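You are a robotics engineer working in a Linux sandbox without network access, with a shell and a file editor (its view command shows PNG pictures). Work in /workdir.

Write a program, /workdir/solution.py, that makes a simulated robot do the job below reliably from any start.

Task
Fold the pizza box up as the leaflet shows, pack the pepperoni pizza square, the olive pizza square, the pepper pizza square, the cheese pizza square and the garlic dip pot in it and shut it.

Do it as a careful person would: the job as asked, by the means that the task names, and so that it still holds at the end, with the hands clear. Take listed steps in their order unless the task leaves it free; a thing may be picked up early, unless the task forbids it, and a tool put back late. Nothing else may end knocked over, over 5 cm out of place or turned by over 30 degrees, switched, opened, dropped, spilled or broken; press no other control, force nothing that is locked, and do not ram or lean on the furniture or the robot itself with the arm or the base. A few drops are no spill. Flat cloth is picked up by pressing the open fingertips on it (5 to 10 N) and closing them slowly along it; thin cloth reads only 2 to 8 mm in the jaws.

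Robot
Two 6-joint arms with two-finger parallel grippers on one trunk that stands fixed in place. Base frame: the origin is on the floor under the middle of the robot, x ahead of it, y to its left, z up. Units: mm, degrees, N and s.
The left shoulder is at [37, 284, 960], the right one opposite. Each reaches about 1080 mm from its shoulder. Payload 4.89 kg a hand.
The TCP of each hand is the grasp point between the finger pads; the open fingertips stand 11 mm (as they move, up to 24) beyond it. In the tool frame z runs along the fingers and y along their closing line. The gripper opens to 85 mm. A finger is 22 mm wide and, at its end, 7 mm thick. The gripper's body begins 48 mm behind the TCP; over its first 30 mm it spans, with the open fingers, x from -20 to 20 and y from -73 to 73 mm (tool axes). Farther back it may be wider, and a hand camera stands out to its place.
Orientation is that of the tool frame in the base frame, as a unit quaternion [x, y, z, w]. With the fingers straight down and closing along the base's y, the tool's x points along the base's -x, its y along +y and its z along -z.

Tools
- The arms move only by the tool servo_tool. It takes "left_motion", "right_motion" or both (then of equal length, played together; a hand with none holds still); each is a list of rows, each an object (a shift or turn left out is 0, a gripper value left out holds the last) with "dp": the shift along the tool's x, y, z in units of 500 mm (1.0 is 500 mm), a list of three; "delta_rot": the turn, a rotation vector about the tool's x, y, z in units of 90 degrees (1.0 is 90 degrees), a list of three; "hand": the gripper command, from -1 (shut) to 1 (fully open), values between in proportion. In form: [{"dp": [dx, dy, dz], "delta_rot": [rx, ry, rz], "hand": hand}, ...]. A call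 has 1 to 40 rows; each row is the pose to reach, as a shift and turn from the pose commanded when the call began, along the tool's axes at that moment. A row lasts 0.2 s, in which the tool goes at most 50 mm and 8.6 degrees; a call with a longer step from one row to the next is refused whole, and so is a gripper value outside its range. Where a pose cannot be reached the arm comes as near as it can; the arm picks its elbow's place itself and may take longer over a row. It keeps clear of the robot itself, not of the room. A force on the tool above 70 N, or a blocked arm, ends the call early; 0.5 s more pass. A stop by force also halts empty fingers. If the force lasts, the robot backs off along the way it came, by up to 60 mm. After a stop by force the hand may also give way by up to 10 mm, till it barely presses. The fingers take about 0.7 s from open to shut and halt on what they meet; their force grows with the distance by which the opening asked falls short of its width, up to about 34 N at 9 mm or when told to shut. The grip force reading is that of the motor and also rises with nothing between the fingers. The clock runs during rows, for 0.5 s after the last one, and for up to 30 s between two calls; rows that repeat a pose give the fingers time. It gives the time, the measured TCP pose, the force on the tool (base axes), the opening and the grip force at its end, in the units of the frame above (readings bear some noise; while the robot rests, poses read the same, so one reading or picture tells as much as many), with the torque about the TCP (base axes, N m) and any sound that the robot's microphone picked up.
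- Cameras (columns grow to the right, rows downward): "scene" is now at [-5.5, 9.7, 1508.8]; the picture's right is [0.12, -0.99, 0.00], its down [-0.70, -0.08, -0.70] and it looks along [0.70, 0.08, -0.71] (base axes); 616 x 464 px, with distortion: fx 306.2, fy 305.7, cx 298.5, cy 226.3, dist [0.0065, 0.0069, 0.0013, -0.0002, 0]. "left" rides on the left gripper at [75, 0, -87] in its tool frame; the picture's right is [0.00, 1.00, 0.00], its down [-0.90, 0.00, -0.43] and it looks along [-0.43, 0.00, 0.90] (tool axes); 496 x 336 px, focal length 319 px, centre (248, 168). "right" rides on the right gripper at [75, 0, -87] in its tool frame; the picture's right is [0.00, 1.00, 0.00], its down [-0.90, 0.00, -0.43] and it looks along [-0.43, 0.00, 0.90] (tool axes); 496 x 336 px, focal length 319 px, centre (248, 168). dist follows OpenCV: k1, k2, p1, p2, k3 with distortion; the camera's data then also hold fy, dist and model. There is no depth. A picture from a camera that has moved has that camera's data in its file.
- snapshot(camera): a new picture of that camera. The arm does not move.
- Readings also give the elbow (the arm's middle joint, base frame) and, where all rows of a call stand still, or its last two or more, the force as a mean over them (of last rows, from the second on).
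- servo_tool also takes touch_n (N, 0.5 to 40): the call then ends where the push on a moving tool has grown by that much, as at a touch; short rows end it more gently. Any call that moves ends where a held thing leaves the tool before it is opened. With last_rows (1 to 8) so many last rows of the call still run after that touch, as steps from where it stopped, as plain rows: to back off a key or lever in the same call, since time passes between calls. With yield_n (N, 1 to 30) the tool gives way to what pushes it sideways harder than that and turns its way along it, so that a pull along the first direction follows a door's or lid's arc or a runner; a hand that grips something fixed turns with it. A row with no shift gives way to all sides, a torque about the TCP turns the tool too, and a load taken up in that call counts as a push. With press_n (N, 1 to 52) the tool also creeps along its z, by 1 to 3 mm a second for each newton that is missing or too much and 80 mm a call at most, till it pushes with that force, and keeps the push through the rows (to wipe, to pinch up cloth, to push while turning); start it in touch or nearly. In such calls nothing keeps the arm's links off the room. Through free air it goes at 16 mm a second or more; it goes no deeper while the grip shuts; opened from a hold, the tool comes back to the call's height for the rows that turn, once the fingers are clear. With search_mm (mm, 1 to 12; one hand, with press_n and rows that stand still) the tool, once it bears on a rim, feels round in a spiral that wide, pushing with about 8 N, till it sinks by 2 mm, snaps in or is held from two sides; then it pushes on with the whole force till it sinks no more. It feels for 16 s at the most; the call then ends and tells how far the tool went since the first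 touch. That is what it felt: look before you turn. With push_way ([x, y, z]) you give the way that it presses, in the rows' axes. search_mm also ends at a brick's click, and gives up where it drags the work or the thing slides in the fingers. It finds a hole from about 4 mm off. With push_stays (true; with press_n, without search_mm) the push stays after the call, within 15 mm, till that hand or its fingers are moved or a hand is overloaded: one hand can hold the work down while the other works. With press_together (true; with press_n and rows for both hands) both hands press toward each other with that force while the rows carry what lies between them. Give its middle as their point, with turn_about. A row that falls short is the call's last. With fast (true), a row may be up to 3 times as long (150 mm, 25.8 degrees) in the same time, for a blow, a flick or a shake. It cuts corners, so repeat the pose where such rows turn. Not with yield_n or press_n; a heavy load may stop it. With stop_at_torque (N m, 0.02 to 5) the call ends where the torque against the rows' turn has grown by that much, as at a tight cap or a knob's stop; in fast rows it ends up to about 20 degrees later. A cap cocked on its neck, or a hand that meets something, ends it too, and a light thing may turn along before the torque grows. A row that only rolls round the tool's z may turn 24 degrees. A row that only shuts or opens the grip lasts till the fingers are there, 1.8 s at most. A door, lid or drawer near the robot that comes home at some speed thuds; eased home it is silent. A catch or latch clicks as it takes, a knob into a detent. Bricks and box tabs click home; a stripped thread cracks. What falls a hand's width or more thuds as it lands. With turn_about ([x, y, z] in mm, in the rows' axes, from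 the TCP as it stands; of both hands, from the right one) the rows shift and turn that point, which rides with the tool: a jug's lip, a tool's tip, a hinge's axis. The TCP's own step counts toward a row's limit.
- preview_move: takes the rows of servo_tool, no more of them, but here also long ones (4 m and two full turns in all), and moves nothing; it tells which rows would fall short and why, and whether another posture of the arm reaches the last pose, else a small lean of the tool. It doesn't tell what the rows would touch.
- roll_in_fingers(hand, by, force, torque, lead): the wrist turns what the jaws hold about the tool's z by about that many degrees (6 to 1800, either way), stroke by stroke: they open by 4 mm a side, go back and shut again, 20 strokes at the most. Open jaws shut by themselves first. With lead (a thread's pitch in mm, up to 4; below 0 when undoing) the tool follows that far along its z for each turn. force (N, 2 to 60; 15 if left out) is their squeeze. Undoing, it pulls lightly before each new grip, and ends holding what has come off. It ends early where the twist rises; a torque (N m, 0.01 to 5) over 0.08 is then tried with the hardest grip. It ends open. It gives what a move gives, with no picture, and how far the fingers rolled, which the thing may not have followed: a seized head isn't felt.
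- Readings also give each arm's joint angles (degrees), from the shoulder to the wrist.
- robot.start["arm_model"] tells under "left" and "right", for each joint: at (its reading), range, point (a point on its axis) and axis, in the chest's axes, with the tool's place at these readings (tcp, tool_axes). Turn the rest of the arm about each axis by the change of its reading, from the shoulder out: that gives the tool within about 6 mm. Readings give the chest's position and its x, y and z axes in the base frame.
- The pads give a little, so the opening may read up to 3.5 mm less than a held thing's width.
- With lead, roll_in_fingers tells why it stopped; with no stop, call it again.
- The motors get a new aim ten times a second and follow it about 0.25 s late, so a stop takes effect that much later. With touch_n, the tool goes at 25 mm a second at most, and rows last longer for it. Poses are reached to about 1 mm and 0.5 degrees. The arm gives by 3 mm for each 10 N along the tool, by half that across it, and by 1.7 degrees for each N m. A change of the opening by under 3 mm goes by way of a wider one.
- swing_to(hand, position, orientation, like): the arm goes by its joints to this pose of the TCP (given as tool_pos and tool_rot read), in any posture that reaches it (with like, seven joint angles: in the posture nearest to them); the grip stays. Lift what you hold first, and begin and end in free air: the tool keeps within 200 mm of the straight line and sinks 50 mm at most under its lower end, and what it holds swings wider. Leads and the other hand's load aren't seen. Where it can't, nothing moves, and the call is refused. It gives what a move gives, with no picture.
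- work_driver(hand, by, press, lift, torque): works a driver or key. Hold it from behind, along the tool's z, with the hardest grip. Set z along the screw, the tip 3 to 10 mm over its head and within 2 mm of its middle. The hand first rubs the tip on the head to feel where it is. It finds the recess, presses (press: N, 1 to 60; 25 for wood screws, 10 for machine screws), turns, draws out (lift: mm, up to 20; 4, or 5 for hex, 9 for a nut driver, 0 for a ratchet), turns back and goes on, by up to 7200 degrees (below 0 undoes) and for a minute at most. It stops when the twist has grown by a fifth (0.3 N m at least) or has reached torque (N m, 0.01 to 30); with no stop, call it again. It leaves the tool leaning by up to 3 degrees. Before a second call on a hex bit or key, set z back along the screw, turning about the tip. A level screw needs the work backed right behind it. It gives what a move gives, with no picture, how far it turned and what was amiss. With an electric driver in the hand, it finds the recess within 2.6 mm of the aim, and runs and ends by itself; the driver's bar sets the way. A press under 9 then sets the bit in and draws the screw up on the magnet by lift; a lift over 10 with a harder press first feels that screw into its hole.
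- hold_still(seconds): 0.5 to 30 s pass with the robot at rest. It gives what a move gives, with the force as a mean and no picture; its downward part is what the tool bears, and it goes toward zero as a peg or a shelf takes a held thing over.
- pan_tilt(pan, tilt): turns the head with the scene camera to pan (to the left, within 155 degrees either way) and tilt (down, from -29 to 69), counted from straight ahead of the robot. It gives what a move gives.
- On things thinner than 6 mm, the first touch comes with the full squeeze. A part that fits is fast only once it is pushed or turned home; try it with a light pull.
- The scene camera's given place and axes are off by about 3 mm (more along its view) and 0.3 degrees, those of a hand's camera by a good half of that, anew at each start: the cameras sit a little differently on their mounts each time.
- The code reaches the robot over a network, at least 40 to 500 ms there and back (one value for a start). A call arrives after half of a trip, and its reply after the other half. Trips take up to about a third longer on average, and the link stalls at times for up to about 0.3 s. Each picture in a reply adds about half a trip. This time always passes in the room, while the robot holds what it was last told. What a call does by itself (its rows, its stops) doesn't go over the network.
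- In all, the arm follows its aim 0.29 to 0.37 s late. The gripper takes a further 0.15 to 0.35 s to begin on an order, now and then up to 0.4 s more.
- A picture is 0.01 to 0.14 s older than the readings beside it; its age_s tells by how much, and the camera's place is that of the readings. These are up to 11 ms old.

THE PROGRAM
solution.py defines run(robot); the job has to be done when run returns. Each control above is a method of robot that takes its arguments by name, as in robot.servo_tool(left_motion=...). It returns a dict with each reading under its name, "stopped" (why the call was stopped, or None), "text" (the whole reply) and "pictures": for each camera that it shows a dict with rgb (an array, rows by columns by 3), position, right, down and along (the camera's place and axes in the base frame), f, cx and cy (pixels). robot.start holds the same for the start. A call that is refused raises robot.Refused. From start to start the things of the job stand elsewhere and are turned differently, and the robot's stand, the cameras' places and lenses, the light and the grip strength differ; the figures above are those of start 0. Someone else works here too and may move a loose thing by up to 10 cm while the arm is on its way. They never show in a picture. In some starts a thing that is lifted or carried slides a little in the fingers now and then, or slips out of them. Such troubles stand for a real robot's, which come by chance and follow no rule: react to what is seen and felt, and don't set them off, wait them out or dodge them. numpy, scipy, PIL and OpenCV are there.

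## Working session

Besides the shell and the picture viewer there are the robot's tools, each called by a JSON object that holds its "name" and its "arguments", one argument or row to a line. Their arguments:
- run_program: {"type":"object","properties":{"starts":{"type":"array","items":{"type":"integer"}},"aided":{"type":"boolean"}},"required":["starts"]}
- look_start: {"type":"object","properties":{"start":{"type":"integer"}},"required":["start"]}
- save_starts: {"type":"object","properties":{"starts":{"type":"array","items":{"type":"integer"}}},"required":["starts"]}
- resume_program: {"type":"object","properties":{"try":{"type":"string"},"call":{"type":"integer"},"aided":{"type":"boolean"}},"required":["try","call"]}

Start 0 reads:
time: 0.0
left_tool_pos: [520.6, 208.0, 1048.2]
left_tool_rot: [0.0, 1.0, 0.0, 0.0]
left_contact_force: [-0.4, 0.0, -0.3]
left_wrist_torque: [0.01, -0.02, 0.02]
left_width: 85.5
left_gripper_force: 0.0
left_joint angles: [9.4, 1.2, 0.0, 102.8, 104.0, 90.0, 9.4]
left_elbow: [67.3, 413.9, 1386.8]
right_tool_pos: [540.0, -259.6, 1058.9]
right_tool_rot: [0.0, 1.0, 0.0, 0.0]
right_contact_force: [-0.1, 1.0, -0.2]
right_wrist_torque: [0.02, 0.03, 0.0]
right_width: 85.0
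right_gripper_force: 0.0
right_joint angles: [3.1, 0.7, 0.0, 101.7, 102.4, 90.0, 3.1]
right_elbow: [67.9, -415.5, 1387.4]
chest position: [-0.1, 0.1, 960.0]
chest axes: [[1.0, 0.0, 0.0], [0.0, 1.0, 0.0], [0.0, 0.0, 1.0]]
head pan, tilt: [6.9, 45.2]
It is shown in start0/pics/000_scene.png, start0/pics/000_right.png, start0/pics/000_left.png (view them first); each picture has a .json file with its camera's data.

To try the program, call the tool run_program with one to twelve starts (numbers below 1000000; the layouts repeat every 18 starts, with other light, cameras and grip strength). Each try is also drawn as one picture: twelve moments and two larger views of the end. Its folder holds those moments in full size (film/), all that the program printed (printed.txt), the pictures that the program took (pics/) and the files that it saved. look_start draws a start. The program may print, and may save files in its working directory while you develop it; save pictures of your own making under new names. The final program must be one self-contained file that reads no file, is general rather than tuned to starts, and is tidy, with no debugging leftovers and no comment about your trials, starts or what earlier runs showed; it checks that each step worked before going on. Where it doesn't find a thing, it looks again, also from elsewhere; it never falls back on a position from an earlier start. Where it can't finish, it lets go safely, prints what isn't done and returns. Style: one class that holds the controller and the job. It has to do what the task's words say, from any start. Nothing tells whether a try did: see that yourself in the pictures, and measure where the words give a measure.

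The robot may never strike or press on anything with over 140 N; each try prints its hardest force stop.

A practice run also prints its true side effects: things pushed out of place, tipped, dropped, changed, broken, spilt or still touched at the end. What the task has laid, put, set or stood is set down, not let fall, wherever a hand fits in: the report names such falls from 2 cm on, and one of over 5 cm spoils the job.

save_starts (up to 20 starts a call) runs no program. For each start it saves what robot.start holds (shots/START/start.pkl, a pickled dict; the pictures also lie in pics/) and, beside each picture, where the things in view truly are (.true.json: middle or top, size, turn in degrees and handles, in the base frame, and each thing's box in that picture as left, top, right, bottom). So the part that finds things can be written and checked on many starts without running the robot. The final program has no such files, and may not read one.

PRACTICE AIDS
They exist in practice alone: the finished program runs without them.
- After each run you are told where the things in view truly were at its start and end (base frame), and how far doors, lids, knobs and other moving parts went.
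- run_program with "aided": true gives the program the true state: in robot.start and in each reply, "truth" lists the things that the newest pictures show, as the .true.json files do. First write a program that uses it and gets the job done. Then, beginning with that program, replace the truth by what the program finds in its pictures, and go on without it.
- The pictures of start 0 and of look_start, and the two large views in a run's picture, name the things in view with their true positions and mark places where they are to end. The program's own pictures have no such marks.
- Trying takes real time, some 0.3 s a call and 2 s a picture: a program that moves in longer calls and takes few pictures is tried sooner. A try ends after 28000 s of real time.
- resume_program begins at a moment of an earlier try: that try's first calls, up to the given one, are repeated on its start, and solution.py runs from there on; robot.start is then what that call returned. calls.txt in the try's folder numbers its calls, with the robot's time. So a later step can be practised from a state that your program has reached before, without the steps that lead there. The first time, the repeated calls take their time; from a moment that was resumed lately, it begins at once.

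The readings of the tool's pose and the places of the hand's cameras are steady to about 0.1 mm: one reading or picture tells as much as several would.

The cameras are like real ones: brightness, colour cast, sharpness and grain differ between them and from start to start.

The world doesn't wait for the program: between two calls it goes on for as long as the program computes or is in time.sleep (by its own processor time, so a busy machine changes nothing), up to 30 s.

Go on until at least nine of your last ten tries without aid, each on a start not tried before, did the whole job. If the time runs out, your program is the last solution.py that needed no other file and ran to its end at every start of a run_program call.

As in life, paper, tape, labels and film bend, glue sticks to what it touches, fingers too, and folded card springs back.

```bash
cd /workdir && ls -laR . | head -50 && cat start0/pics/*.json | head -150; nproc; free -g; python3 -c "import cv2, scipy, numpy; print(cv2.__version__, scipy.__version__, numpy.__version__)"
```

```text
.:
total 16
drwxr-xr-x  4 agent agent 4096 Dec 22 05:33 .
drwxr-xr-x 22 root  root  4096 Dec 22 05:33 ..
drwxr-xr-x  2 agent agent 4096 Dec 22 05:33 pics
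drwxr-xr-x  3 agent agent 4096 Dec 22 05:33 start0

./pics:
total 8
drwxr-xr-x 2 agent agent 4096 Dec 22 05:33 .
drwxr-xr-x 4 agent agent 4096 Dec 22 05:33 ..

./start0:
total 12
drwxr-xr-x 3 agent agent 4096 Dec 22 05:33 .
drwxr-xr-x 4 agent agent 4096 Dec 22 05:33 ..
drwxr-xr-x 2 agent agent 4096 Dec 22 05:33 pics

./start0/pics:
total 776
drwxr-xr-x 2 agent agent   4096 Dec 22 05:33 .
drwxr-xr-x 3 agent agent   4096 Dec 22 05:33 ..
-rw-r--r-- 1 agent agent    188 Jan  1  1970 000_left.json
-rw-r--r-- 1 agent agent 233707 Jan  1  1970 000_left.png
-rw-r--r-- 1 agent agent    191 Jan  1  1970 000_right.json
-rw-r--r-- 1 agent agent 196974 Jan  1  1970 000_right.png
-rw-r--r-- 1 agent agent    271 Jan  1  1970 000_scene.json
-rw-r--r-- 1 agent agent 335052 Jan  1  1970 000_scene.png
{"position": [445.9, 208.7, 1135.5], "right": [0.0006, 1.0, 0.0009], "down": [0.9029, -0.001, 0.43], "along": [0.43, 0.0005, -0.9029], "f": 318.9, "cx": 248.0, "cy": 168.0, "age_s": 0.089}{"position": [465.3, -260.0, 1145.7], "right": [0.0006, 1.0, 0.0009], "down": [0.9029, -0.001, 0.4299], "along": [0.4299, 0.0006, -0.9029], "f": 318.9, "cx": 248.0, "cy": 168.0, "age_s": 0.1}{"position": [-5.5, 9.7, 1508.8], "right": [0.1194, -0.9928, 0.0], "down": [-0.7043, -0.0847, -0.7048], "along": [0.6998, 0.0841, -0.7094], "f": 306.2, "cx": 298.5, "cy": 226.3, "fy": 305.7, "dist": [0.0065, 0.0069, 0.0013, -0.0002, 0], "model": "radial", "age_s": 0.076}2
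               total        used        free      shared  buff/cache   available
Mem:               3           0           3           0           0           3
Swap:              0           0           0
4.12.0 1.16.1 2.3.5
```

View /workdir/start0/pics/000_scene.png

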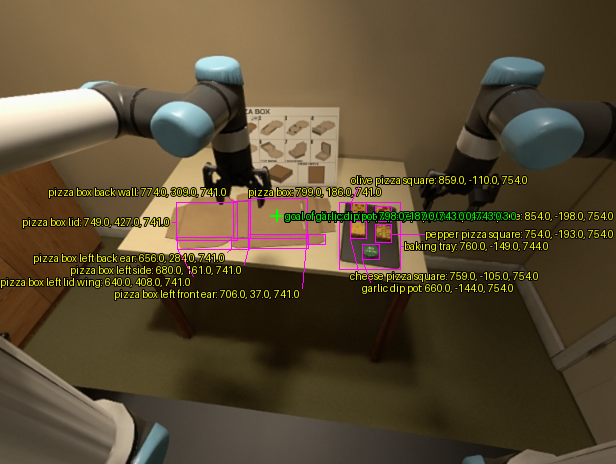

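View /workdir/start0/pics/000_left.png

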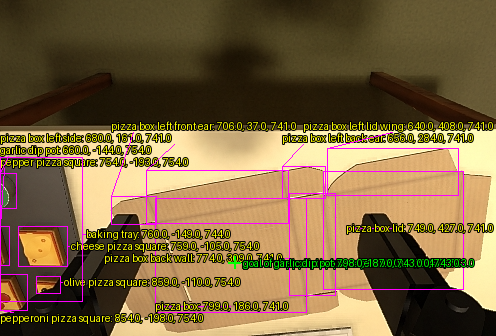

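View /workdir/start0/pics/000_right.png

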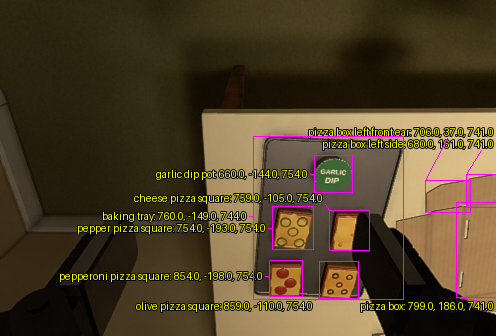

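{"name": "save_starts", "arguments": {
  "starts": [0,1,2,3,4,5,6,7,8,9,10,11,12,13,14,15,16,17]
}}

```text
shots/0: start.pkl, pics/000_scene.true.json, pics/000_right.true.json, pics/000_left.true.json
shots/1: start.pkl, pics/000_scene.true.json, pics/000_right.true.json, pics/000_left.true.json
shots/2: start.pkl, pics/000_scene.true.json, pics/000_right.true.json, pics/000_left.true.json
shots/3: start.pkl, pics/000_scene.true.json, pics/000_right.true.json, pics/000_left.true.json
shots/4: start.pkl, pics/000_scene.true.json, pics/000_right.true.json, pics/000_left.true.json
shots/5: start.pkl, pics/000_scene.true.json, pics/000_right.true.json, pics/000_left.true.json
shots/6: start.pkl, pics/000_scene.true.json, pics/000_right.true.json, pics/000_left.true.json
shots/7: start.pkl, pics/000_scene.true.json, pics/000_right.true.json, pics/000_left.true.json
shots/8: start.pkl, pics/000_scene.true.json, pics/000_right.true.json, pics/000_left.true.json
shots/9: start.pkl, pics/000_scene.true.json, pics/000_right.true.json, pics/000_left.true.json
shots/10: start.pkl, pics/000_scene.true.json, pics/000_right.true.json, pics/000_left.true.json
shots/11: start.pkl, pics/000_scene.true.json, pics/000_right.true.json, pics/000_left.true.json
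shots/12: start.pkl, pics/000_scene.true.json, pics/000_right.true.json, pics/000_left.true.json
shots/13: start.pkl, pics/000_scene.true.json, pics/000_right.true.json, pics/000_left.true.json
shots/14: start.pkl, pics/000_scene.true.json, pics/000_right.true.json, pics/000_left.true.json
shots/15: start.pkl, pics/000_scene.true.json, pics/000_right.true.json, pics/000_left.true.json
shots/16: start.pkl, pics/000_scene.true.json, pics/000_right.true.json, pics/000_left.true.json
shots/17: start.pkl, pics/000_scene.true.json, pics/000_right.true.json, pics/000_left.true.json
```

```bash
cd /workdir && ls -R shots/0; cat shots/0/pics/000_scene.true.json | python3 -m json.tool --compact; echo; cat shots/0/pics/000_left.true.json; python3 -c "
import pickle
s=pickle.load(open('shots/0/start.pkl','rb'))
for k,v in s.items():
    if k=='pictures':
        for c,p in v.items(): print(c,{kk:(vv if kk!='rgb' else vv.shape) for kk,vv in p.items()})
    else: print(k,v)
"
```

```text
shots/0:
pics
start.pkl

shots/0/pics:
000_left.json
000_left.png
000_left.true.json
000_right.json
000_right.png
000_right.true.json
000_scene.json
000_scene.png
000_scene.true.json
{"time_s":0.0,"things":[{"name":"pizza box","centre":[799.0,186.0,741.0],"size":[193.0,203.0,3.0],"yaw":12.0,"tilt":0,"foot_top_z":[740.0,743.0],"box":[248,198,307,238]},{"name":"pepperoni pizza square","centre":[854.0,-198.0,754.0],"size":[52.0,66.0,20.0],"yaw":90.0,"tilt":0,"foot_top_z":[744.0,763.0],"box":[375,206,391,221]},{"name":"pizza box inside","top":[798.0,187.0,743.0],"size":[166.0,166.0],"yaw":12.0},{"name":"olive pizza square","centre":[859.0,-110.0,754.0],"size":[52.0,66.0,20.0],"yaw":85.0,"tilt":0,"foot_top_z":[744.0,763.0],"box":[351,202,366,218]},{"name":"pepper pizza square","centre":[754.0,-193.0,754.0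],"size":[52.0,66.0,20.0],"yaw":83.0,"tilt":0,"foot_top_z":[744.0,763.0],"box":[375,224,391,242]},{"name":"cheese pizza square","centre":[759.0,-105.0,754.0],"size":[52.0,66.0,20.0],"yaw":89.0,"tilt":0,"foot_top_z":[744.0,763.0],"box":[350,221,366,238]},{"name":"garlic dip pot","centre":[660.0,-144.0,754.0],"size":[50.0,50.0,20.0],"yaw":87.0,"tilt":0,"foot_top_z":[744.0,764.0],"box":[362,244,379,259]},{"name":"pizza box left back ear","centre":[656.0,284.0,741.0],"handles":[[661.0,306.0,741.0]],"moves":"turns","axis":[0.98,0.2,0.0],"pivot":[660.0,258.0,741.0],"now":0.0,"shut_open":[90.0,0.0],"box":[231,238,249,249]},{"name":"pizza box left side","centre":[680.0,161.0,741.0],"moves":"turns","axis":[-0.2,0.98,0.0],"pivot":[704.0,166.0,741.0],"now":0.0,"shut_open":[90.0,0.0],"box":[248,234,308,248]},{"name":"pizza box left lid wing","centre":[640.0,408.0,741.0],"handles":[[625.0,416.0,741.0]],"moves":"turns","axis":[-0.2,0.98,0.0],"pivot":[659.0,409.0,741.0],"now":0.0,"shut_open":[90.0,0.0],"box":[177,237,231,249]},{"name":"pizza box left front ear","centre":[706.0,37.0,741.0],"handles":[[720.0,16.0,741.0]],"moves":"turns","axis":[-0.98,-0.2,0.0],"pivot":[700.0,65.0,741.0],"now":-0.0,"shut_open":[90.0,0.0],"box":[306,234,325,244]},{"name":"baking tray","centre":[760.0,-149.0,744.0],"size":[190.0,290.0,8.0],"yaw":87.0,"tilt":0,"foot_top_z":[740.0,748.0],"box":[339,202,400,269]},{"name":"pizza box back wall","centre":[774.0,309.0,741.0],"moves":"turns","axis":[0.98,0.2,0.0],"pivot":[778.0,285.0,741.0],"now":-0.0,"shut_open":[90.0,0.0],"box":[233,201,250,238]},{"name":"pizza box lid","centre":[749.0,427.0,741.0],"moves":"turns","axis":[0.98,0.2,0.0],"pivot":[769.0,332.0,741.0],"now":0.0,"shut_open":[90.0,0.0],"box":[176,202,237,240]}]}

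{"time_s": 0.0, "things": [{"name": "pizza box", "centre": [799.0, 186.0, 741.0], "size": [193.0, 203.0, 3.0], "yaw": 12.0, "tilt": 0, "foot_top_z": [740.0, 743.0], "box": [155, 198, 306, 312]}, {"name": "pepperoni pizza square", "centre": [854.0, -198.0, 754.0], "size": [52.0, 66.0, 20.0], "yaw": 90.0, "tilt": 0, "foot_top_z": [744.0, 763.0], "box": [0, 274, 27, 310]}, {"name": "pizza box inside", "top": [798.0, 187.0, 743.0], "size": [166.0, 166.0], "yaw": 12.0}, {"name": "olive pizza square", "centre": [859.0, -110.0, 754.0], "size": [52.0, 66.0, 20.0], "yaw": 85.0, "tilt": 0, "foot_top_z": [744.0, 763.0], "box": [36, 276, 60, 293]}, {"name": "pepper pizza square", "centre": [754.0, -193.0, 754.0], "size": [52.0, 66.0, 20.0], "yaw": 83.0, "tilt": 0, "foot_top_z": [744.0, 763.0], "box": [0, 226, 9, 265]}, {"name": "cheese pizza square", "centre": [759.0, -105.0, 754.0], "size": [52.0, 66.0, 20.0], "yaw": 89.0, "tilt": 0, "foot_top_z": [744.0, 763.0], "box": [18, 226, 67, 266]}, {"name": "garlic dip pot", "centre": [660.0, -144.0, 754.0], "size": [50.0, 50.0, 20.0], "yaw": 87.0, "tilt": 0, "foot_top_z": [744.0, 764.0], "box": [0, 173, 16, 208]}, {"name": "pizza box left back ear", "centre": [656.0, 284.0, 741.0], "handles": [[661.0, 306.0, 741.0]], "moves": "turns", "axis": [0.98, 0.2, 0.0], "pivot": [660.0, 258.0, 741.0], "now": 0.0, "shut_open": [90.0, 0.0], "box": [282, 166, 325, 198]}, {"name": "pizza box left side", "centre": [680.0, 161.0, 741.0], "moves": "turns", "axis": [-0.2, 0.98, 0.0], "pivot": [704.0, 166.0, 741.0], "now": 0.0, "shut_open": [90.0, 0.0], "box": [146, 170, 288, 223]}, {"name": "pizza box left lid wing", "centre": [640.0, 408.0, 741.0], "handles": [[625.0, 416.0, 741.0]], "moves": "turns", "axis": [-0.2, 0.98, 0.0], "pivot": [659.0, 409.0, 741.0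], "now": 0.0, "shut_open": [90.0, 0.0], "box": [327, 148, 458, 195]}, {"name": "pizza box left front ear", "centre": [706.0, 37.0, 741.0], "handles": [[720.0, 16.0, 741.0]], "moves": "turns", "axis": [-0.98, -0.2, 0.0], "pivot": [700.0, 65.0, 741.0], "now": -0.0, "shut_open": [90.0, 0.0], "box": [111, 196, 156, 224]}, {"name": "baking tray", "centre": [760.0, -149.0, 744.0], "size": [190.0, 290.0, 8.0], "yaw": 87.0, "tilt": 0, "foot_top_z": [740.0, 748.0], "box": [0, 157, 82, 301]}, {"name": "pizza box back wall", "centre": [774.0, 309.0, 741.0], "moves": "turns", "axis": [0.98, 0.2, 0.0], "pivot": [778.0, 285.0, 741.0], "now": -0.0, "shut_open": [90.0, 0.0], "box": [289, 193, 335, 295]}, {"name": "pizza box lid", "centre": [749.0, 427.0, 741.0], "moves": "turns", "axis": [0.98, 0.2, 0.0], "pivot": [769.0, 332.0, 741.0], "now": 0.0, "shut_open": [90.0, 0.0], "box": [323, 171, 463, 289]}]}stopped None
text time: 0.0
left_tool_pos: [520.6, 208.0, 1048.2]
left_tool_rot: [0.0, 1.0, 0.0, 0.0]
left_contact_force: [-0.4, 0.0, -0.3]
left_wrist_torque: [0.01, -0.02, 0.02]
left_width: 85.5
left_gripper_force: 0.0
left_joint angles: [9.4, 1.2, 0.0, 102.8, 104.0, 90.0, 9.4]
left_elbow: [67.3, 413.9, 1386.8]
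right_tool_pos: [540.0, -259.6, 1058.9]
right_tool_rot: [0.0, 1.0, 0.0, 0.0]
right_contact_force: [-0.1, 1.0, -0.2]
right_wrist_torque: [0.02, 0.03, 0.0]
right_width: 85.0
right_gripper_force: 0.0
right_joint angles: [3.1, 0.7, 0.0, 101.7, 102.4, 90.0, 3.1]
right_elbow: [67.9, -415.5, 1387.4]
chest position: [-0.1, 0.1, 960.0]
chest axes: [[1.0, 0.0, 0.0], [0.0, 1.0, 0.0], [0.0, 0.0, 1.0]]
head pan, tilt: [6.9, 45.2]
time 0.0
left_tool_pos [520.6, 208.0, 1048.2]
left_tool_rot [0.0, 1.0, 0.0, 0.0]
left_contact_force [-0.4, 0.0, -0.3]
left_wrist_torque [0.01, -0.02, 0.02]
left_width 85.5
left_gripper_force 0.0
left_joint angles [9.4, 1.2, 0.0, 102.8, 104.0, 90.0, 9.4]
left_elbow [67.3, 413.9, 1386.8]
right_tool_pos [540.0, -259.6, 1058.9]
right_tool_rot [0.0, 1.0, 0.0, 0.0]
right_contact_force [-0.1, 1.0, -0.2]
right_wrist_torque [0.02, 0.03, 0.0]
right_width 85.0
right_gripper_force 0.0
right_joint angles [3.1, 0.7, 0.0, 101.7, 102.4, 90.0, 3.1]
right_elbow [67.9, -415.5, 1387.4]
chest position [-0.1, 0.1, 960.0]
chest axes [[1.0, 0.0, 0.0], [0.0, 1.0, 0.0], [0.0, 0.0, 1.0]]
head pan, tilt [6.9, 45.2]
scene {'position': array([  -5.5,    9.7, 1508.8]), 'right': array([ 0.1194, -0.9928,  0.    ]), 'down': array([-0.7043, -0.0847, -0.7048]), 'along': array([ 0.6998,  0.0841, -0.7094]), 'f': 306.2, 'cx': 298.5, 'cy': 226.3, 'fy': 305.7, 'dist': array([ 0.0065,  0.0069,  0.0013, -0.0002,  0.    ]), 'model': 'radial', 'age_s': 0.076, 'rgb': (464, 616, 3)}
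right {'position': array([ 465.3, -260. , 1145.7]), 'right': array([6.e-04, 1.e+00, 9.e-04]), 'down': array([ 0.9029, -0.001 ,  0.4299]), 'along': array([ 4.299e-01,  6.000e-04, -9.029e-01]), 'f': 318.9, 'cx': 248.0, 'cy': 168.0, 'age_s': 0.1, 'rgb': (336, 496, 3)}
left {'position': array([ 445.9,  208.7, 1135.5]), 'right': array([6.e-04, 1.e+00, 9.e-04]), 'down': array([ 0.9029, -0.001 ,  0.43  ]), 'along': array([ 4.300e-01,  5.000e-04, -9.029e-01]), 'f': 318.9, 'cx': 248.0, 'cy': 168.0, 'age_s': 0.089, 'rgb': (336, 496, 3)}
arm_model {'left': {'at': [9.4, 1.16, 0.0, 102.82, 103.98, 90.0, 9.4], 'range': [[-170.0, 170.0], [-95.0, 112.0], [0.0, 0.0], [2.0, 164.0], [-66.0, 273.0], [-170.0, 170.0], [-175.0, 175.0]], 'point': [[60.0, 420.0, 0.0], [37.5, 283.9, 0.0], [37.5, 283.9, 0.0], [67.3, 411.7, 424.9], [442.6, 349.6, 330.2], [421.9, 224.3, 330.2], [520.6, 208.0, 230.3]], 'axis': [[0.0, 0.0, -1.0], [0.1633, 0.9866, 0.0], [0.0, 0.0, 0.0], [0.1633, 0.9866, 0.0], [-0.1633, -0.9866, 0.0], [0.9866, -0.1633, 0.0001], [-0.0001, 0.0001, 1.0]], 'slides': [False, False, False, False, False, False, False], 'tcp': [520.6, 207.9, 88.2], 'tool_axes': [[-1.0, 0.0, -0.0001], [0.0, 1.0, -0.0001], [0.0001, -0.0001, -1.0]]}, 'right': {'at': [3.11, 0.69, 0.0, 101.69, 102.38, 90.0, 3.1], 'range': [[-170.0, 170.0], [-95.0, 112.0], [0.0, 0.0], [2.0, 164.0], [-66.0, 273.0], [-170.0, 170.0], [-175.0, 175.0]], 'point': [[60.0, -420.0, 0.0], [52.5, -282.2, 0.0], [52.5, -282.2, 0.0], [64.8, -412.7, 425.0], [447.1, -392.0, 340.9], [440.2, -265.2, 340.9], [540.1, -259.8, 240.9]], 'axis': [[0.0, 0.0, 1.0], [-0.0542, 0.9985, 0.0], [0.0, 0.0, 0.0], [-0.0542, 0.9985, 0.0], [0.0542, -0.9985, 0.0], [-0.9985, -0.0542, 0.0], [0.0, 0.0, -1.0]], 'slides': [False, False, False, False, False, False, False], 'tcp':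 [540.0, -259.7, 98.9], 'tool_axes': [[-1.0, 0.0, 0.0], [0.0, 1.0, 0.0], [0.0, 0.0, -1.0]]}}
```

```bash
cd /workdir && mkdir -p v && python3 -c "
import cv2, numpy as np
ims=[cv2.imread(f'shots/{i}/pics/000_scene.png') for i in range(18)]
print([im.shape for im in ims])
def fit(im): 
    return cv2.resize(im,(616,464))
for k in range(2):
    rows=[np.hstack([fit(im) for im in ims[9*k+3*r:9*k+3*r+3]]) for r in range(3)]
    cv2.imwrite(f'v/all{k}.png',np.vstack(rows))
cv2.imwrite('v/s0.png',cv2.resize(ims[0][90:290,130:440],None,fx=4,fy=4,interpolation=cv2.INTER_CUBIC))
import json
for i in range(18):
    t=json.load(open(f'shots/{i}/pics/000_scene.true.json'))
    print(i,[(x['name'],x.get('centre'),x.get('size'),x.get('yaw')) for x in t['things'] if x['name'] in('pizza box','baking tray')])
"
```

```text
[(464, 616, 3), (464, 616, 3), (464, 616, 3), (464, 616, 3), (464, 616, 3), (464, 616, 3), (464, 616, 3), (464, 616, 3), (464, 616, 3), (464, 616, 3), (464, 616, 3), (464, 616, 3), (464, 616, 3), (464, 616, 3), (464, 616, 3), (464, 616, 3), (464, 616, 3), (464, 616, 3)]
0 [('pizza box', [799.0, 186.0, 741.0], [193.0, 203.0, 3.0], 12.0), ('baking tray', [760.0, -149.0, 744.0], [190.0, 290.0, 8.0], 87.0)]
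1 [('pizza box', [809.0, 215.0, 741.0], [193.0, 203.0, 3.0], -11.0), ('baking tray', [768.0, -147.0, 744.0], [190.0, 290.0, 8.0], 95.0)]
2 [('pizza box', [758.0, 248.0, 741.0], [193.0, 203.0, 3.0], 24.0)]
3 [('pizza box', [806.0, 244.0, 741.0], [193.0, 203.0, 3.0], 15.0)]
4 [('pizza box', [733.0, 188.0, 741.0], [193.0, 203.0, 3.0], -7.0), ('baking tray', [483.0, -63.0, 744.0], [190.0, 290.0, 8.0], 37.0)]
5 [('pizza box', [746.0, 267.0, 741.0], [193.0, 203.0, 3.0], -51.0), ('baking tray', [519.0, -87.0, 744.0], [190.0, 290.0, 8.0], -132.0)]
6 [('pizza box', [739.0, 264.0, 741.0], [193.0, 203.0, 3.0], 5.0), ('baking tray', [801.0, -121.0, 744.0], [190.0, 290.0, 8.0], -103.0)]
7 [('pizza box', [740.0, 178.0, 741.0], [193.0, 203.0, 3.0], 5.0)]
8 [('pizza box', [755.0, 176.0, 741.0], [193.0, 203.0, 3.0], 23.0), ('baking tray', [788.0, -156.0, 744.0], [190.0, 290.0, 8.0], -92.0)]
9 [('pizza box', [787.0, 197.0, 741.0], [193.0, 203.0, 3.0], 32.0), ('baking tray', [791.0, -127.0, 744.0], [190.0, 290.0, 8.0], 84.0)]
10 [('pizza box', [717.0, 258.0, 741.0], [193.0, 203.0, 3.0], 2.0)]
11 [('pizza box', [786.0, 144.0, 741.0], [193.0, 203.0, 3.0], -6.0)]
12 [('pizza box', [702.0, 178.0, 741.0], [193.0, 203.0, 3.0], -35.0), ('baking tray', [584.0, -117.0, 744.0], [190.0, 290.0, 8.0], 53.0)]
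13 [('pizza box', [794.0, 83.0, 741.0], [193.0, 203.0, 3.0], 18.0), ('baking tray', [850.0, -246.0, 744.0], [190.0, 290.0, 8.0], 93.0)]
14 [('pizza box', [816.0, 113.0, 741.0], [193.0, 203.0, 3.0], 37.0)]
15 [('pizza box', [799.0, 319.0, 741.0], [193.0, 203.0, 3.0], 21.0), ('baking tray', [811.0, -67.0, 744.0], [190.0, 290.0, 8.0], -92.0)]
16 [('pizza box', [824.0, 221.0, 741.0], [193.0, 203.0, 3.0], 23.0), ('baking tray', [849.0, -116.0, 744.0], [190.0, 290.0, 8.0], -83.0)]
17 [('pizza box', [779.0, 205.0, 741.0], [193.0, 203.0, 3.0], -13.0)]
```

View /workdir/v/all0.png

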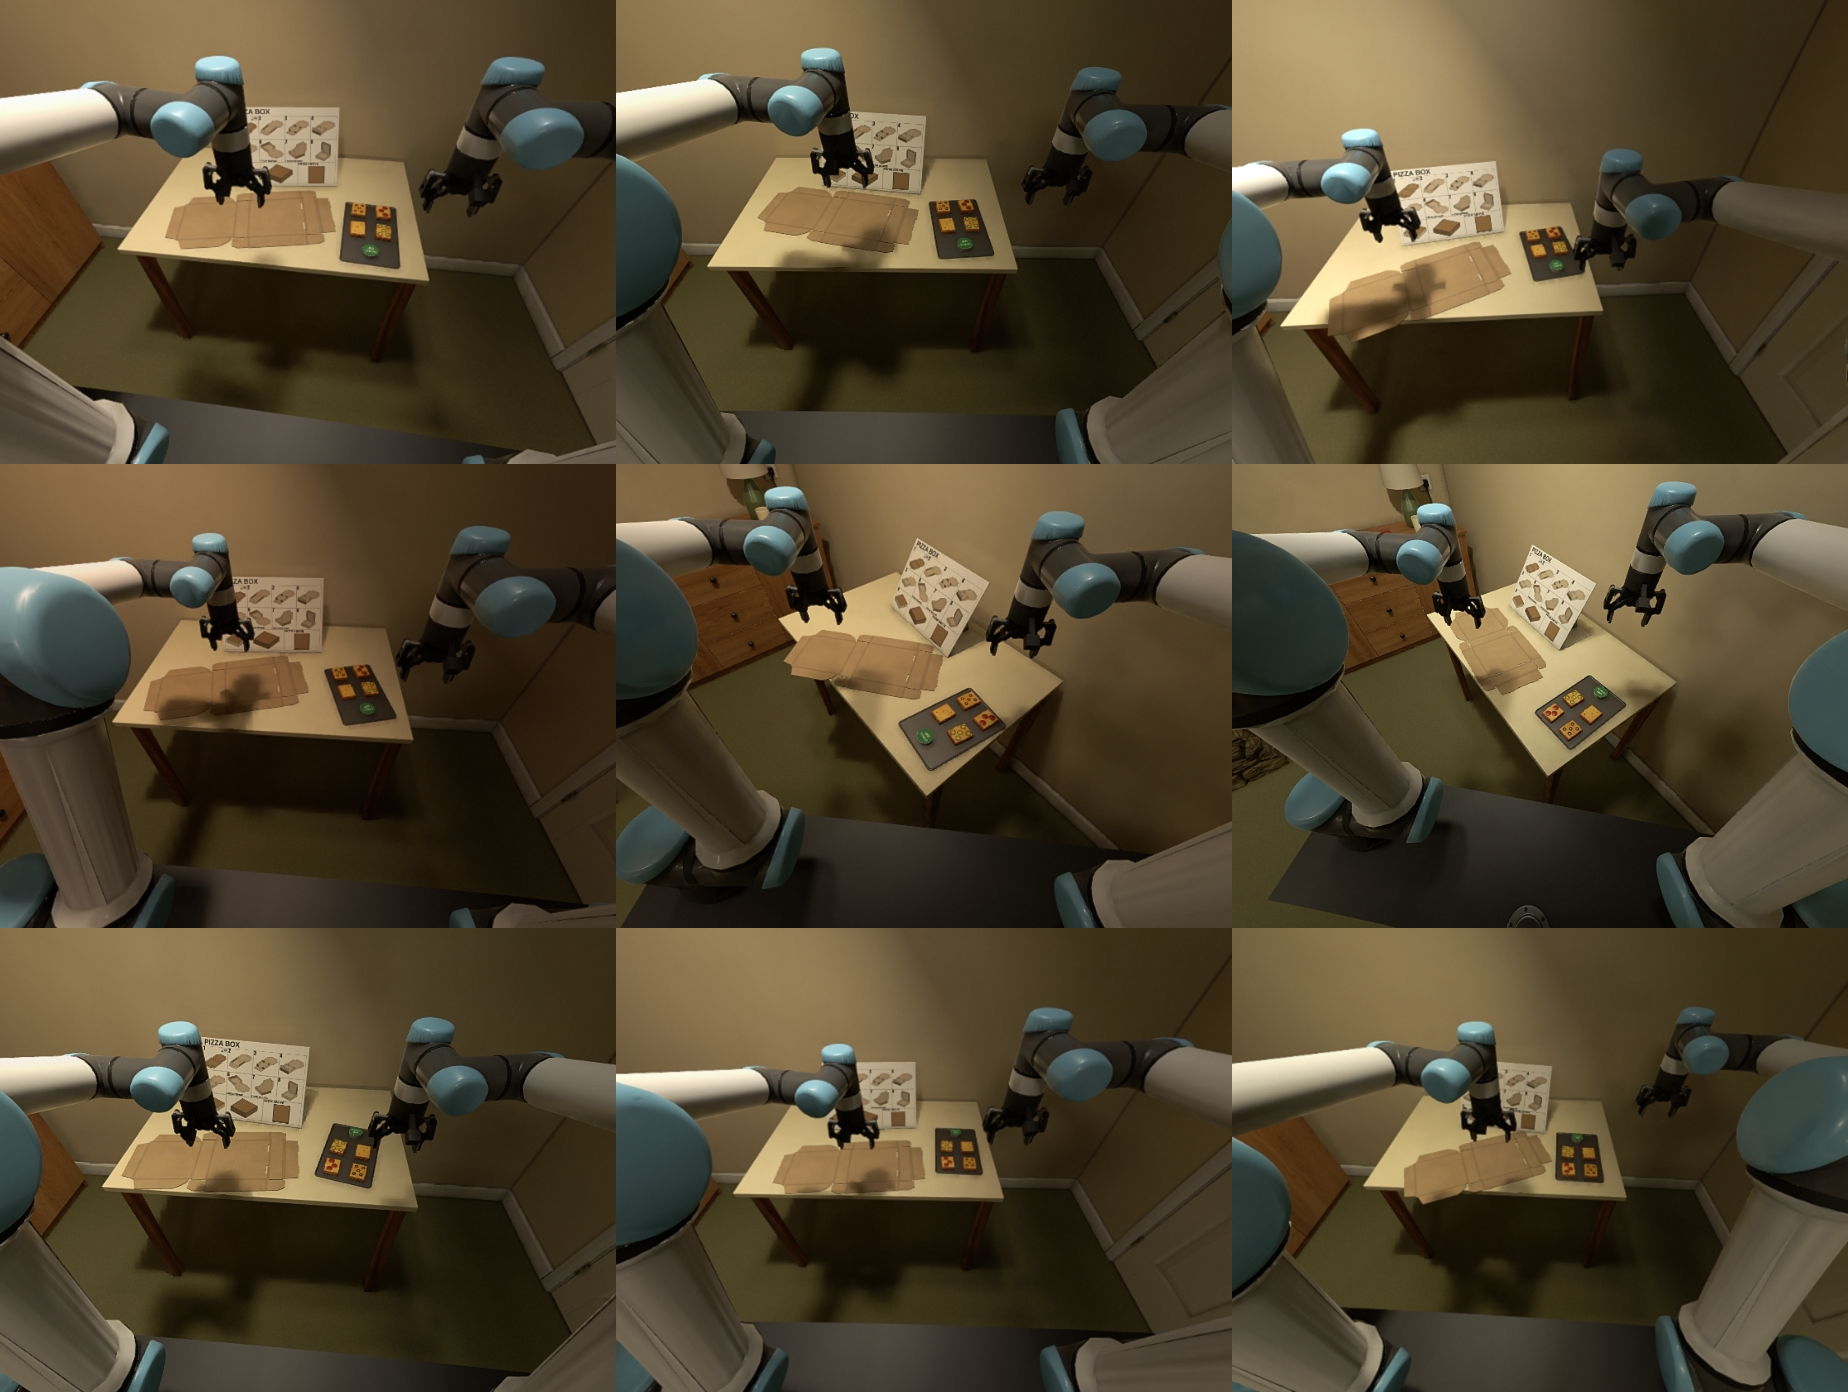

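View /workdir/v/all1.png

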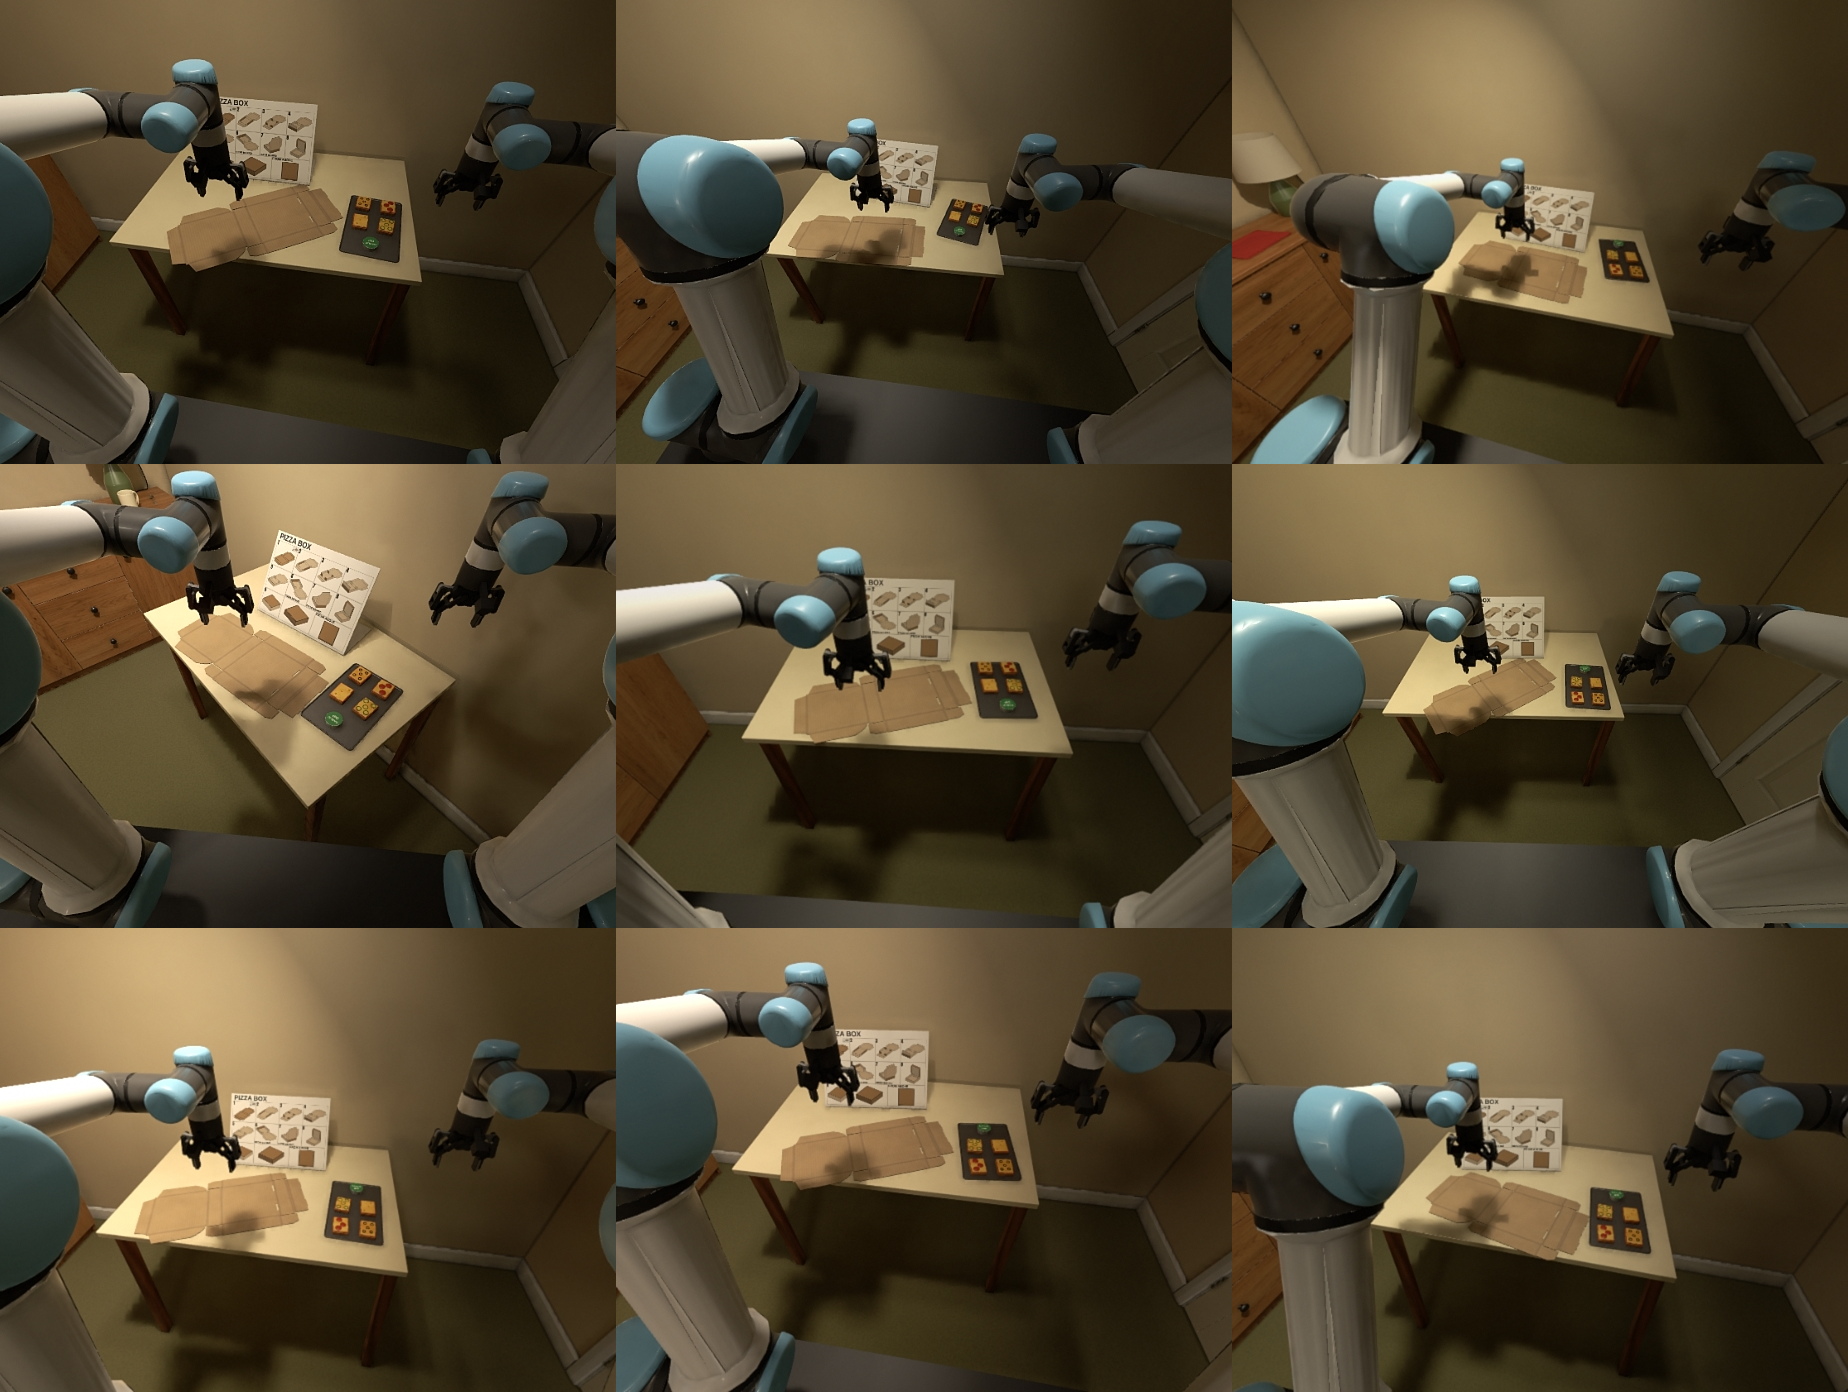

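View /workdir/v/s0.png

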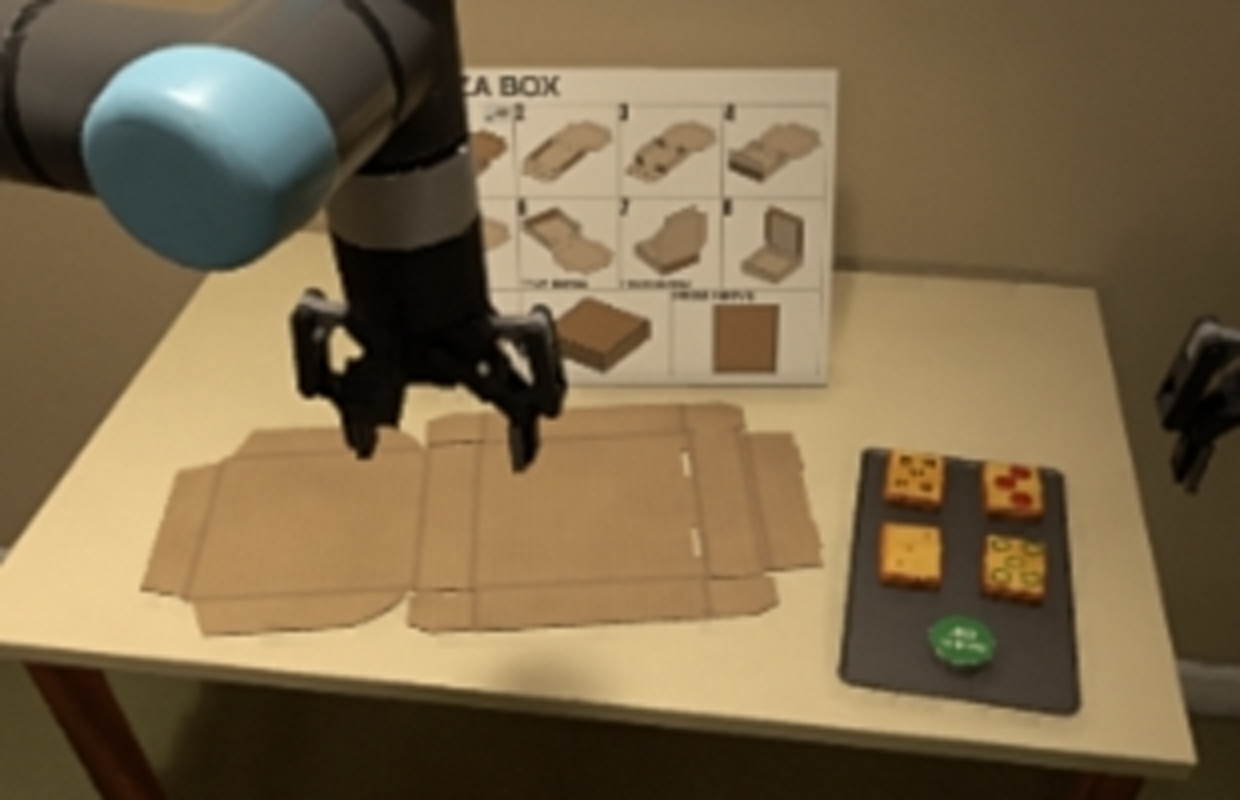

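```bash
cd /workdir && python3 -c "
import json, numpy as np, pickle
from collections import defaultdict
D=defaultdict(list)
for i in range(18):
    th={}
    for c in ('scene','left','right'):
        t=json.load(open(f'shots/{i}/pics/000_{c}.true.json'))
        for x in t['things']: th[x['name']]=x
    b=th['pizza box']; c=np.array(b['centre']); 
    ax=th['pizza box lid']['axis'] if 'pizza box lid' in th else None
    a=np.radians(b['yaw'])
    R=np.array([[np.cos(a),np.sin(a),0],[-np.sin(a),np.cos(a),0],[0,0,1]])
    for n,x in th.items():
        if 'pivot' in x:
            D[n].append(np.r_[R@(np.array(x['centre'])-c),R@(np.array(x['pivot'])-c),R@np.array(x['axis']),x['shut_open']])
        elif n not in D: print(n) if i==0 else None
    s=pickle.load(open(f'shots/{i}/start.pkl','rb'))
    print(i,b['centre'],b['yaw'],th.get('baking tray',{}).get('centre'),th.get('baking tray',{}).get('yaw'),s['left_tool_pos'],s['right_tool_pos'],s['head pan, tilt'],s['pictures']['scene']['position'],s['pictures']['scene']['f'],s['pictures']['left']['f'], s['chest position'])
np.set_printoptions(precision=1,suppress=True,linewidth=200)
for n,v in D.items(): print(n,len(v),np.mean(v,0))
"
```

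```text
pizza box
pepperoni pizza square
pizza box inside
olive pizza square
pepper pizza square
cheese pizza square
garlic dip pot
baking tray
0 [799.0, 186.0, 741.0] 12.0 [760.0, -149.0, 744.0] 87.0 [520.6, 208.0, 1048.2] [540.0, -259.6, 1058.9] [6.9, 45.2] [  -5.5    9.7 1508.8] 306.2 318.9 [-0.1, 0.1, 960.0]
1 [809.0, 215.0, 741.0] -11.0 [768.0, -147.0, 744.0] 95.0 [612.3, 184.9, 1052.4] [576.1, -323.4, 1030.6] [1.1, 44.5] [  -4.3    1.6 1509.8] 299.4 318.9 [0.1, -0.0, 960.0]
2 [758.0, 248.0, 741.0] 24.0 None None [661.1, 337.2, 1003.2] [519.8, -210.0, 1000.5] [-3.0, 36.6] [ 1.0000e+00 -4.6000e+00  1.5214e+03] 293.6 318.9 [-0.1, 0.0, 960.1]
3 [806.0, 244.0, 741.0] 15.0 None None [679.7, 256.7, 1000.3] [505.9, -241.3, 1072.2] [4.2, 44.6] [  -4.6    6.  1509.6] 294.2 318.9 [-0.1, 0.1, 960.0]
4 [733.0, 188.0, 741.0] -7.0 [483.0, -63.0, 744.0] 37.0 [610.5, 324.0, 1024.2] [529.7, -183.5, 1024.9] [5.9, 50.6] [ -10.     7.8 1501.3] 282.6 318.9 [-0.1, 0.0, 960.0]
5 [746.0, 267.0, 741.0] -51.0 [519.0, -87.0, 744.0] -132.0 [583.9, 322.4, 1020.0] [614.8, -158.7, 1069.0] [9.8, 51.9] [ -11.9   12.8 1499.6] 249.7 318.9 [0.0, -0.1, 959.9]
6 [739.0, 264.0, 741.0] 5.0 [801.0, -121.0, 744.0] -103.0 [564.2, 279.4, 975.7] [562.8, -192.4, 1000.7] [4.4, 44.1] [  -3.9    6.3 1509.9] 310.5 318.9 [-0.1, 0.0, 959.9]
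7 [740.0, 178.0, 741.0] 5.0 None None [593.2, 188.6, 977.4] [509.3, -234.1, 1078.7] [1.2, 43.8] [  -3.7    1.8 1510.7] 259.7 318.9 [-0.1, 0.0, 960.1]
8 [755.0, 176.0, 741.0] 23.0 [788.0, -156.0, 744.0] -92.0 [540.9, 147.0, 1041.3] [699.6, -362.1, 1034.1] [3.2, 44.1] [  -4.1    4.6 1510.4] 256.0 318.9 [0.1, 0.1, 959.9]
9 [787.0, 197.0, 741.0] 32.0 [791.0, -127.0, 744.0] 84.0 [558.9, 293.5, 1016.2] [671.2, -306.2, 973.4] [9.0, 45.2] [  -5.9   12.7 1508.7] 313.3 318.9 [-0.1, 0.0, 960.1]
10 [717.0, 258.0, 741.0] 2.0 None None [640.5, 232.5, 978.6] [557.1, -210.7, 990.1] [6.7, 43.2] [  -3.9    9.7 1511.6] 241.2 318.9 [-0.0, 0.1, 959.9]
11 [786.0, 144.0, 741.0] -6.0 None None [708.7, 231.5, 977.4] [591.2, -394.0, 1072.8] [12.4, 34.2] [4.0000e-01 1.9000e+01 1.5251e+03] 239.3 318.9 [0.0, 0.0, 960.0]
12 [702.0, 178.0, 741.0] -35.0 [584.0, -117.0, 744.0] 53.0 [580.6, 233.4, 1033.0] [632.0, -322.0, 1033.3] [5.0, 50.1] [  -9.4    6.7 1502. ] 310.9 318.9 [0.1, -0.3, 960.0]
13 [794.0, 83.0, 741.0] 18.0 [850.0, -246.0, 744.0] 93.0 [534.8, 167.9, 1020.7] [605.3, -363.4, 1049.6] [3.5, 43.0] [  -3.3    5.1 1511.9] 317.8 318.9 [0.1, 0.0, 960.1]
14 [816.0, 113.0, 741.0] 37.0 None None [625.2, 185.9, 983.0] [534.0, -304.2, 1028.0] [1.5, 44.6] [  -4.4    2.1 1509.6] 241.2 318.9 [-0.1, 0.2, 959.8]
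15 [799.0, 319.0, 741.0] 21.0 [811.0, -67.0, 744.0] -92.0 [598.3, 325.5, 1049.0] [678.3, -286.3, 1065.3] [8.8, 34.3] [1.4000e+00 1.3600e+01 1.5249e+03] 304.2 318.9 [-0.1, -0.0, 960.0]
16 [824.0, 221.0, 741.0] 23.0 [849.0, -116.0, 744.0] -83.0 [639.0, 321.8, 1054.4] [618.2, -229.5, 1061.9] [8.4, 44.1] [  -4.8   11.9 1510.3] 317.2 318.9 [0.1, 0.1, 959.7]
17 [779.0, 205.0, 741.0] -13.0 None None [701.0, 345.0, 990.8] [641.4, -227.3, 1070.9] [12.5, 33.7] [6.0000e-01 1.9200e+01 1.5259e+03] 311.9 318.9 [0.2, 0.0, 960.0]
pizza box left back ear 18 [-120.2  125.4    0.1 -121.1   98.4    0.1    1.    -0.     0.    90.     0. ]
pizza box left side 18 [-120.8    0.2    0.   -96.5    0.2    0.     0.     1.     0.    90.     0. ]
pizza box left lid wing 14 [-110.7  249.7    0.   -91.7  246.6    0.     0.     1.     0.    90.     0. ]
pizza box left front ear 14 [-120.7 -127.1    0.  -121.4  -97.9    0.    -1.     0.     0.    90.     0. ]
pizza box back wall 18 [  0.1 125.7   0.   -0.  101.5   0.    1.   -0.    0.   90.    0. ]
pizza box lid 13 [  0.6 246.3   0.    0.2 149.5   0.    1.   -0.    0.   90.    0. ]
pizza box front wall 10 [  -0.3 -125.7    0.    -0.3 -101.6    0.    -1.     0.     0.    90.     0. ]
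pizza box wall top 9 [  -0.2 -153.2    0.    -0.2 -149.4    0.    -1.     0.     0.    90.     0. ]
pizza box inner wall 7 [  -0.2 -179.9    0.    -0.1 -156.3    0.    -1.     0.     0.    90.     0. ]
pizza box right front ear 3 [ 120.6 -127.7    0.   120.9  -98.1    0.    -1.    -0.     0.    90.     0. ]
pizza box right back ear 8 [120.7 124.8   0.1 121.2  98.    0.    1.   -0.    0.   90.    0. ]
pizza box right lid wing 5 [110.8 249.6   0.   92.1 246.4   0.    0.   -1.    0.   90.    0. ]
pizza box right side 7 [120.9  -0.2   0.   96.6  -0.2   0.   -0.   -1.    0.   90.    0. ]
pizza box lid flap 5 [  0.8 361.9   0.    0.6 342.4   0.    1.    0.    0.   90.    0. ]
```

```bash
cd /workdir && cat > geo.py <<'EOF'
import numpy as np, cv2, json, pickle
def ray(p,uv):
    uv=np.atleast_2d(np.array(uv,float))
    K=np.array([[p['f'],0,p['cx']],[0,p.get('fy',p['f']),p['cy']],[0,0,1]])
    n=cv2.undistortPoints(uv.reshape(-1,1,2),K,np.array(p.get('dist',[0]*5),float)).reshape(-1,2)
    return n[:,:1]*np.array(p['right'])+n[:,1:]*np.array(p['down'])+np.array(p['along'])
def onz(p,uv,z):
    d=ray(p,uv); o=np.array(p['position']); return o+d*((z-o[2])/d[:,2:3])
def proj(p,X):
    X=np.atleast_2d(X)-np.array(p['position'])
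    c=np.stack([X@np.array(p['right']),X@np.array(p['down']),X@np.array(p['along'])],1)
    K=np.array([[p['f'],0,p['cx']],[0,p.get('fy',p['f']),p['cy']],[0,0,1]])
    return cv2.projectPoints(c,np.zeros(3),np.zeros(3),K,np.array(p.get('dist',[0]*5),float))[0].reshape(-1,2)
def load(path):
    p=json.load(open(path[:-4]+'.json')); p['rgb']=cv2.imread(path)[:,:,::-1].copy(); return p
EOF
python3 -c "
from geo import *
p=load('shots/0/pics/000_scene.png')
print(onz(p,[(337,186),(428,281),(404,162),(118,250),(180,157)],740))
d=ray(p,[(339,107)]); o=np.array(p['position'])
for x in (1000,1030,1060,1090): print(o+d*(x-o[0])/d[0,0])
"
```

```text
[[1001.84178866  -27.19829446  740.        ]
 [ 569.54828327 -312.6177167   740.        ]
 [1212.7772166  -319.12453294  740.        ]
 [ 574.06104474  674.95004773  740.        ]
 [1132.13222664  690.95037122  740.        ]]
[[1000.           -4.66548086 1067.98098066]]
[[1030.           -5.09408795 1054.82874737]]
[[1060.           -5.52269504 1041.67651407]]
[[1090.           -5.95130213 1028.52428077]]
```

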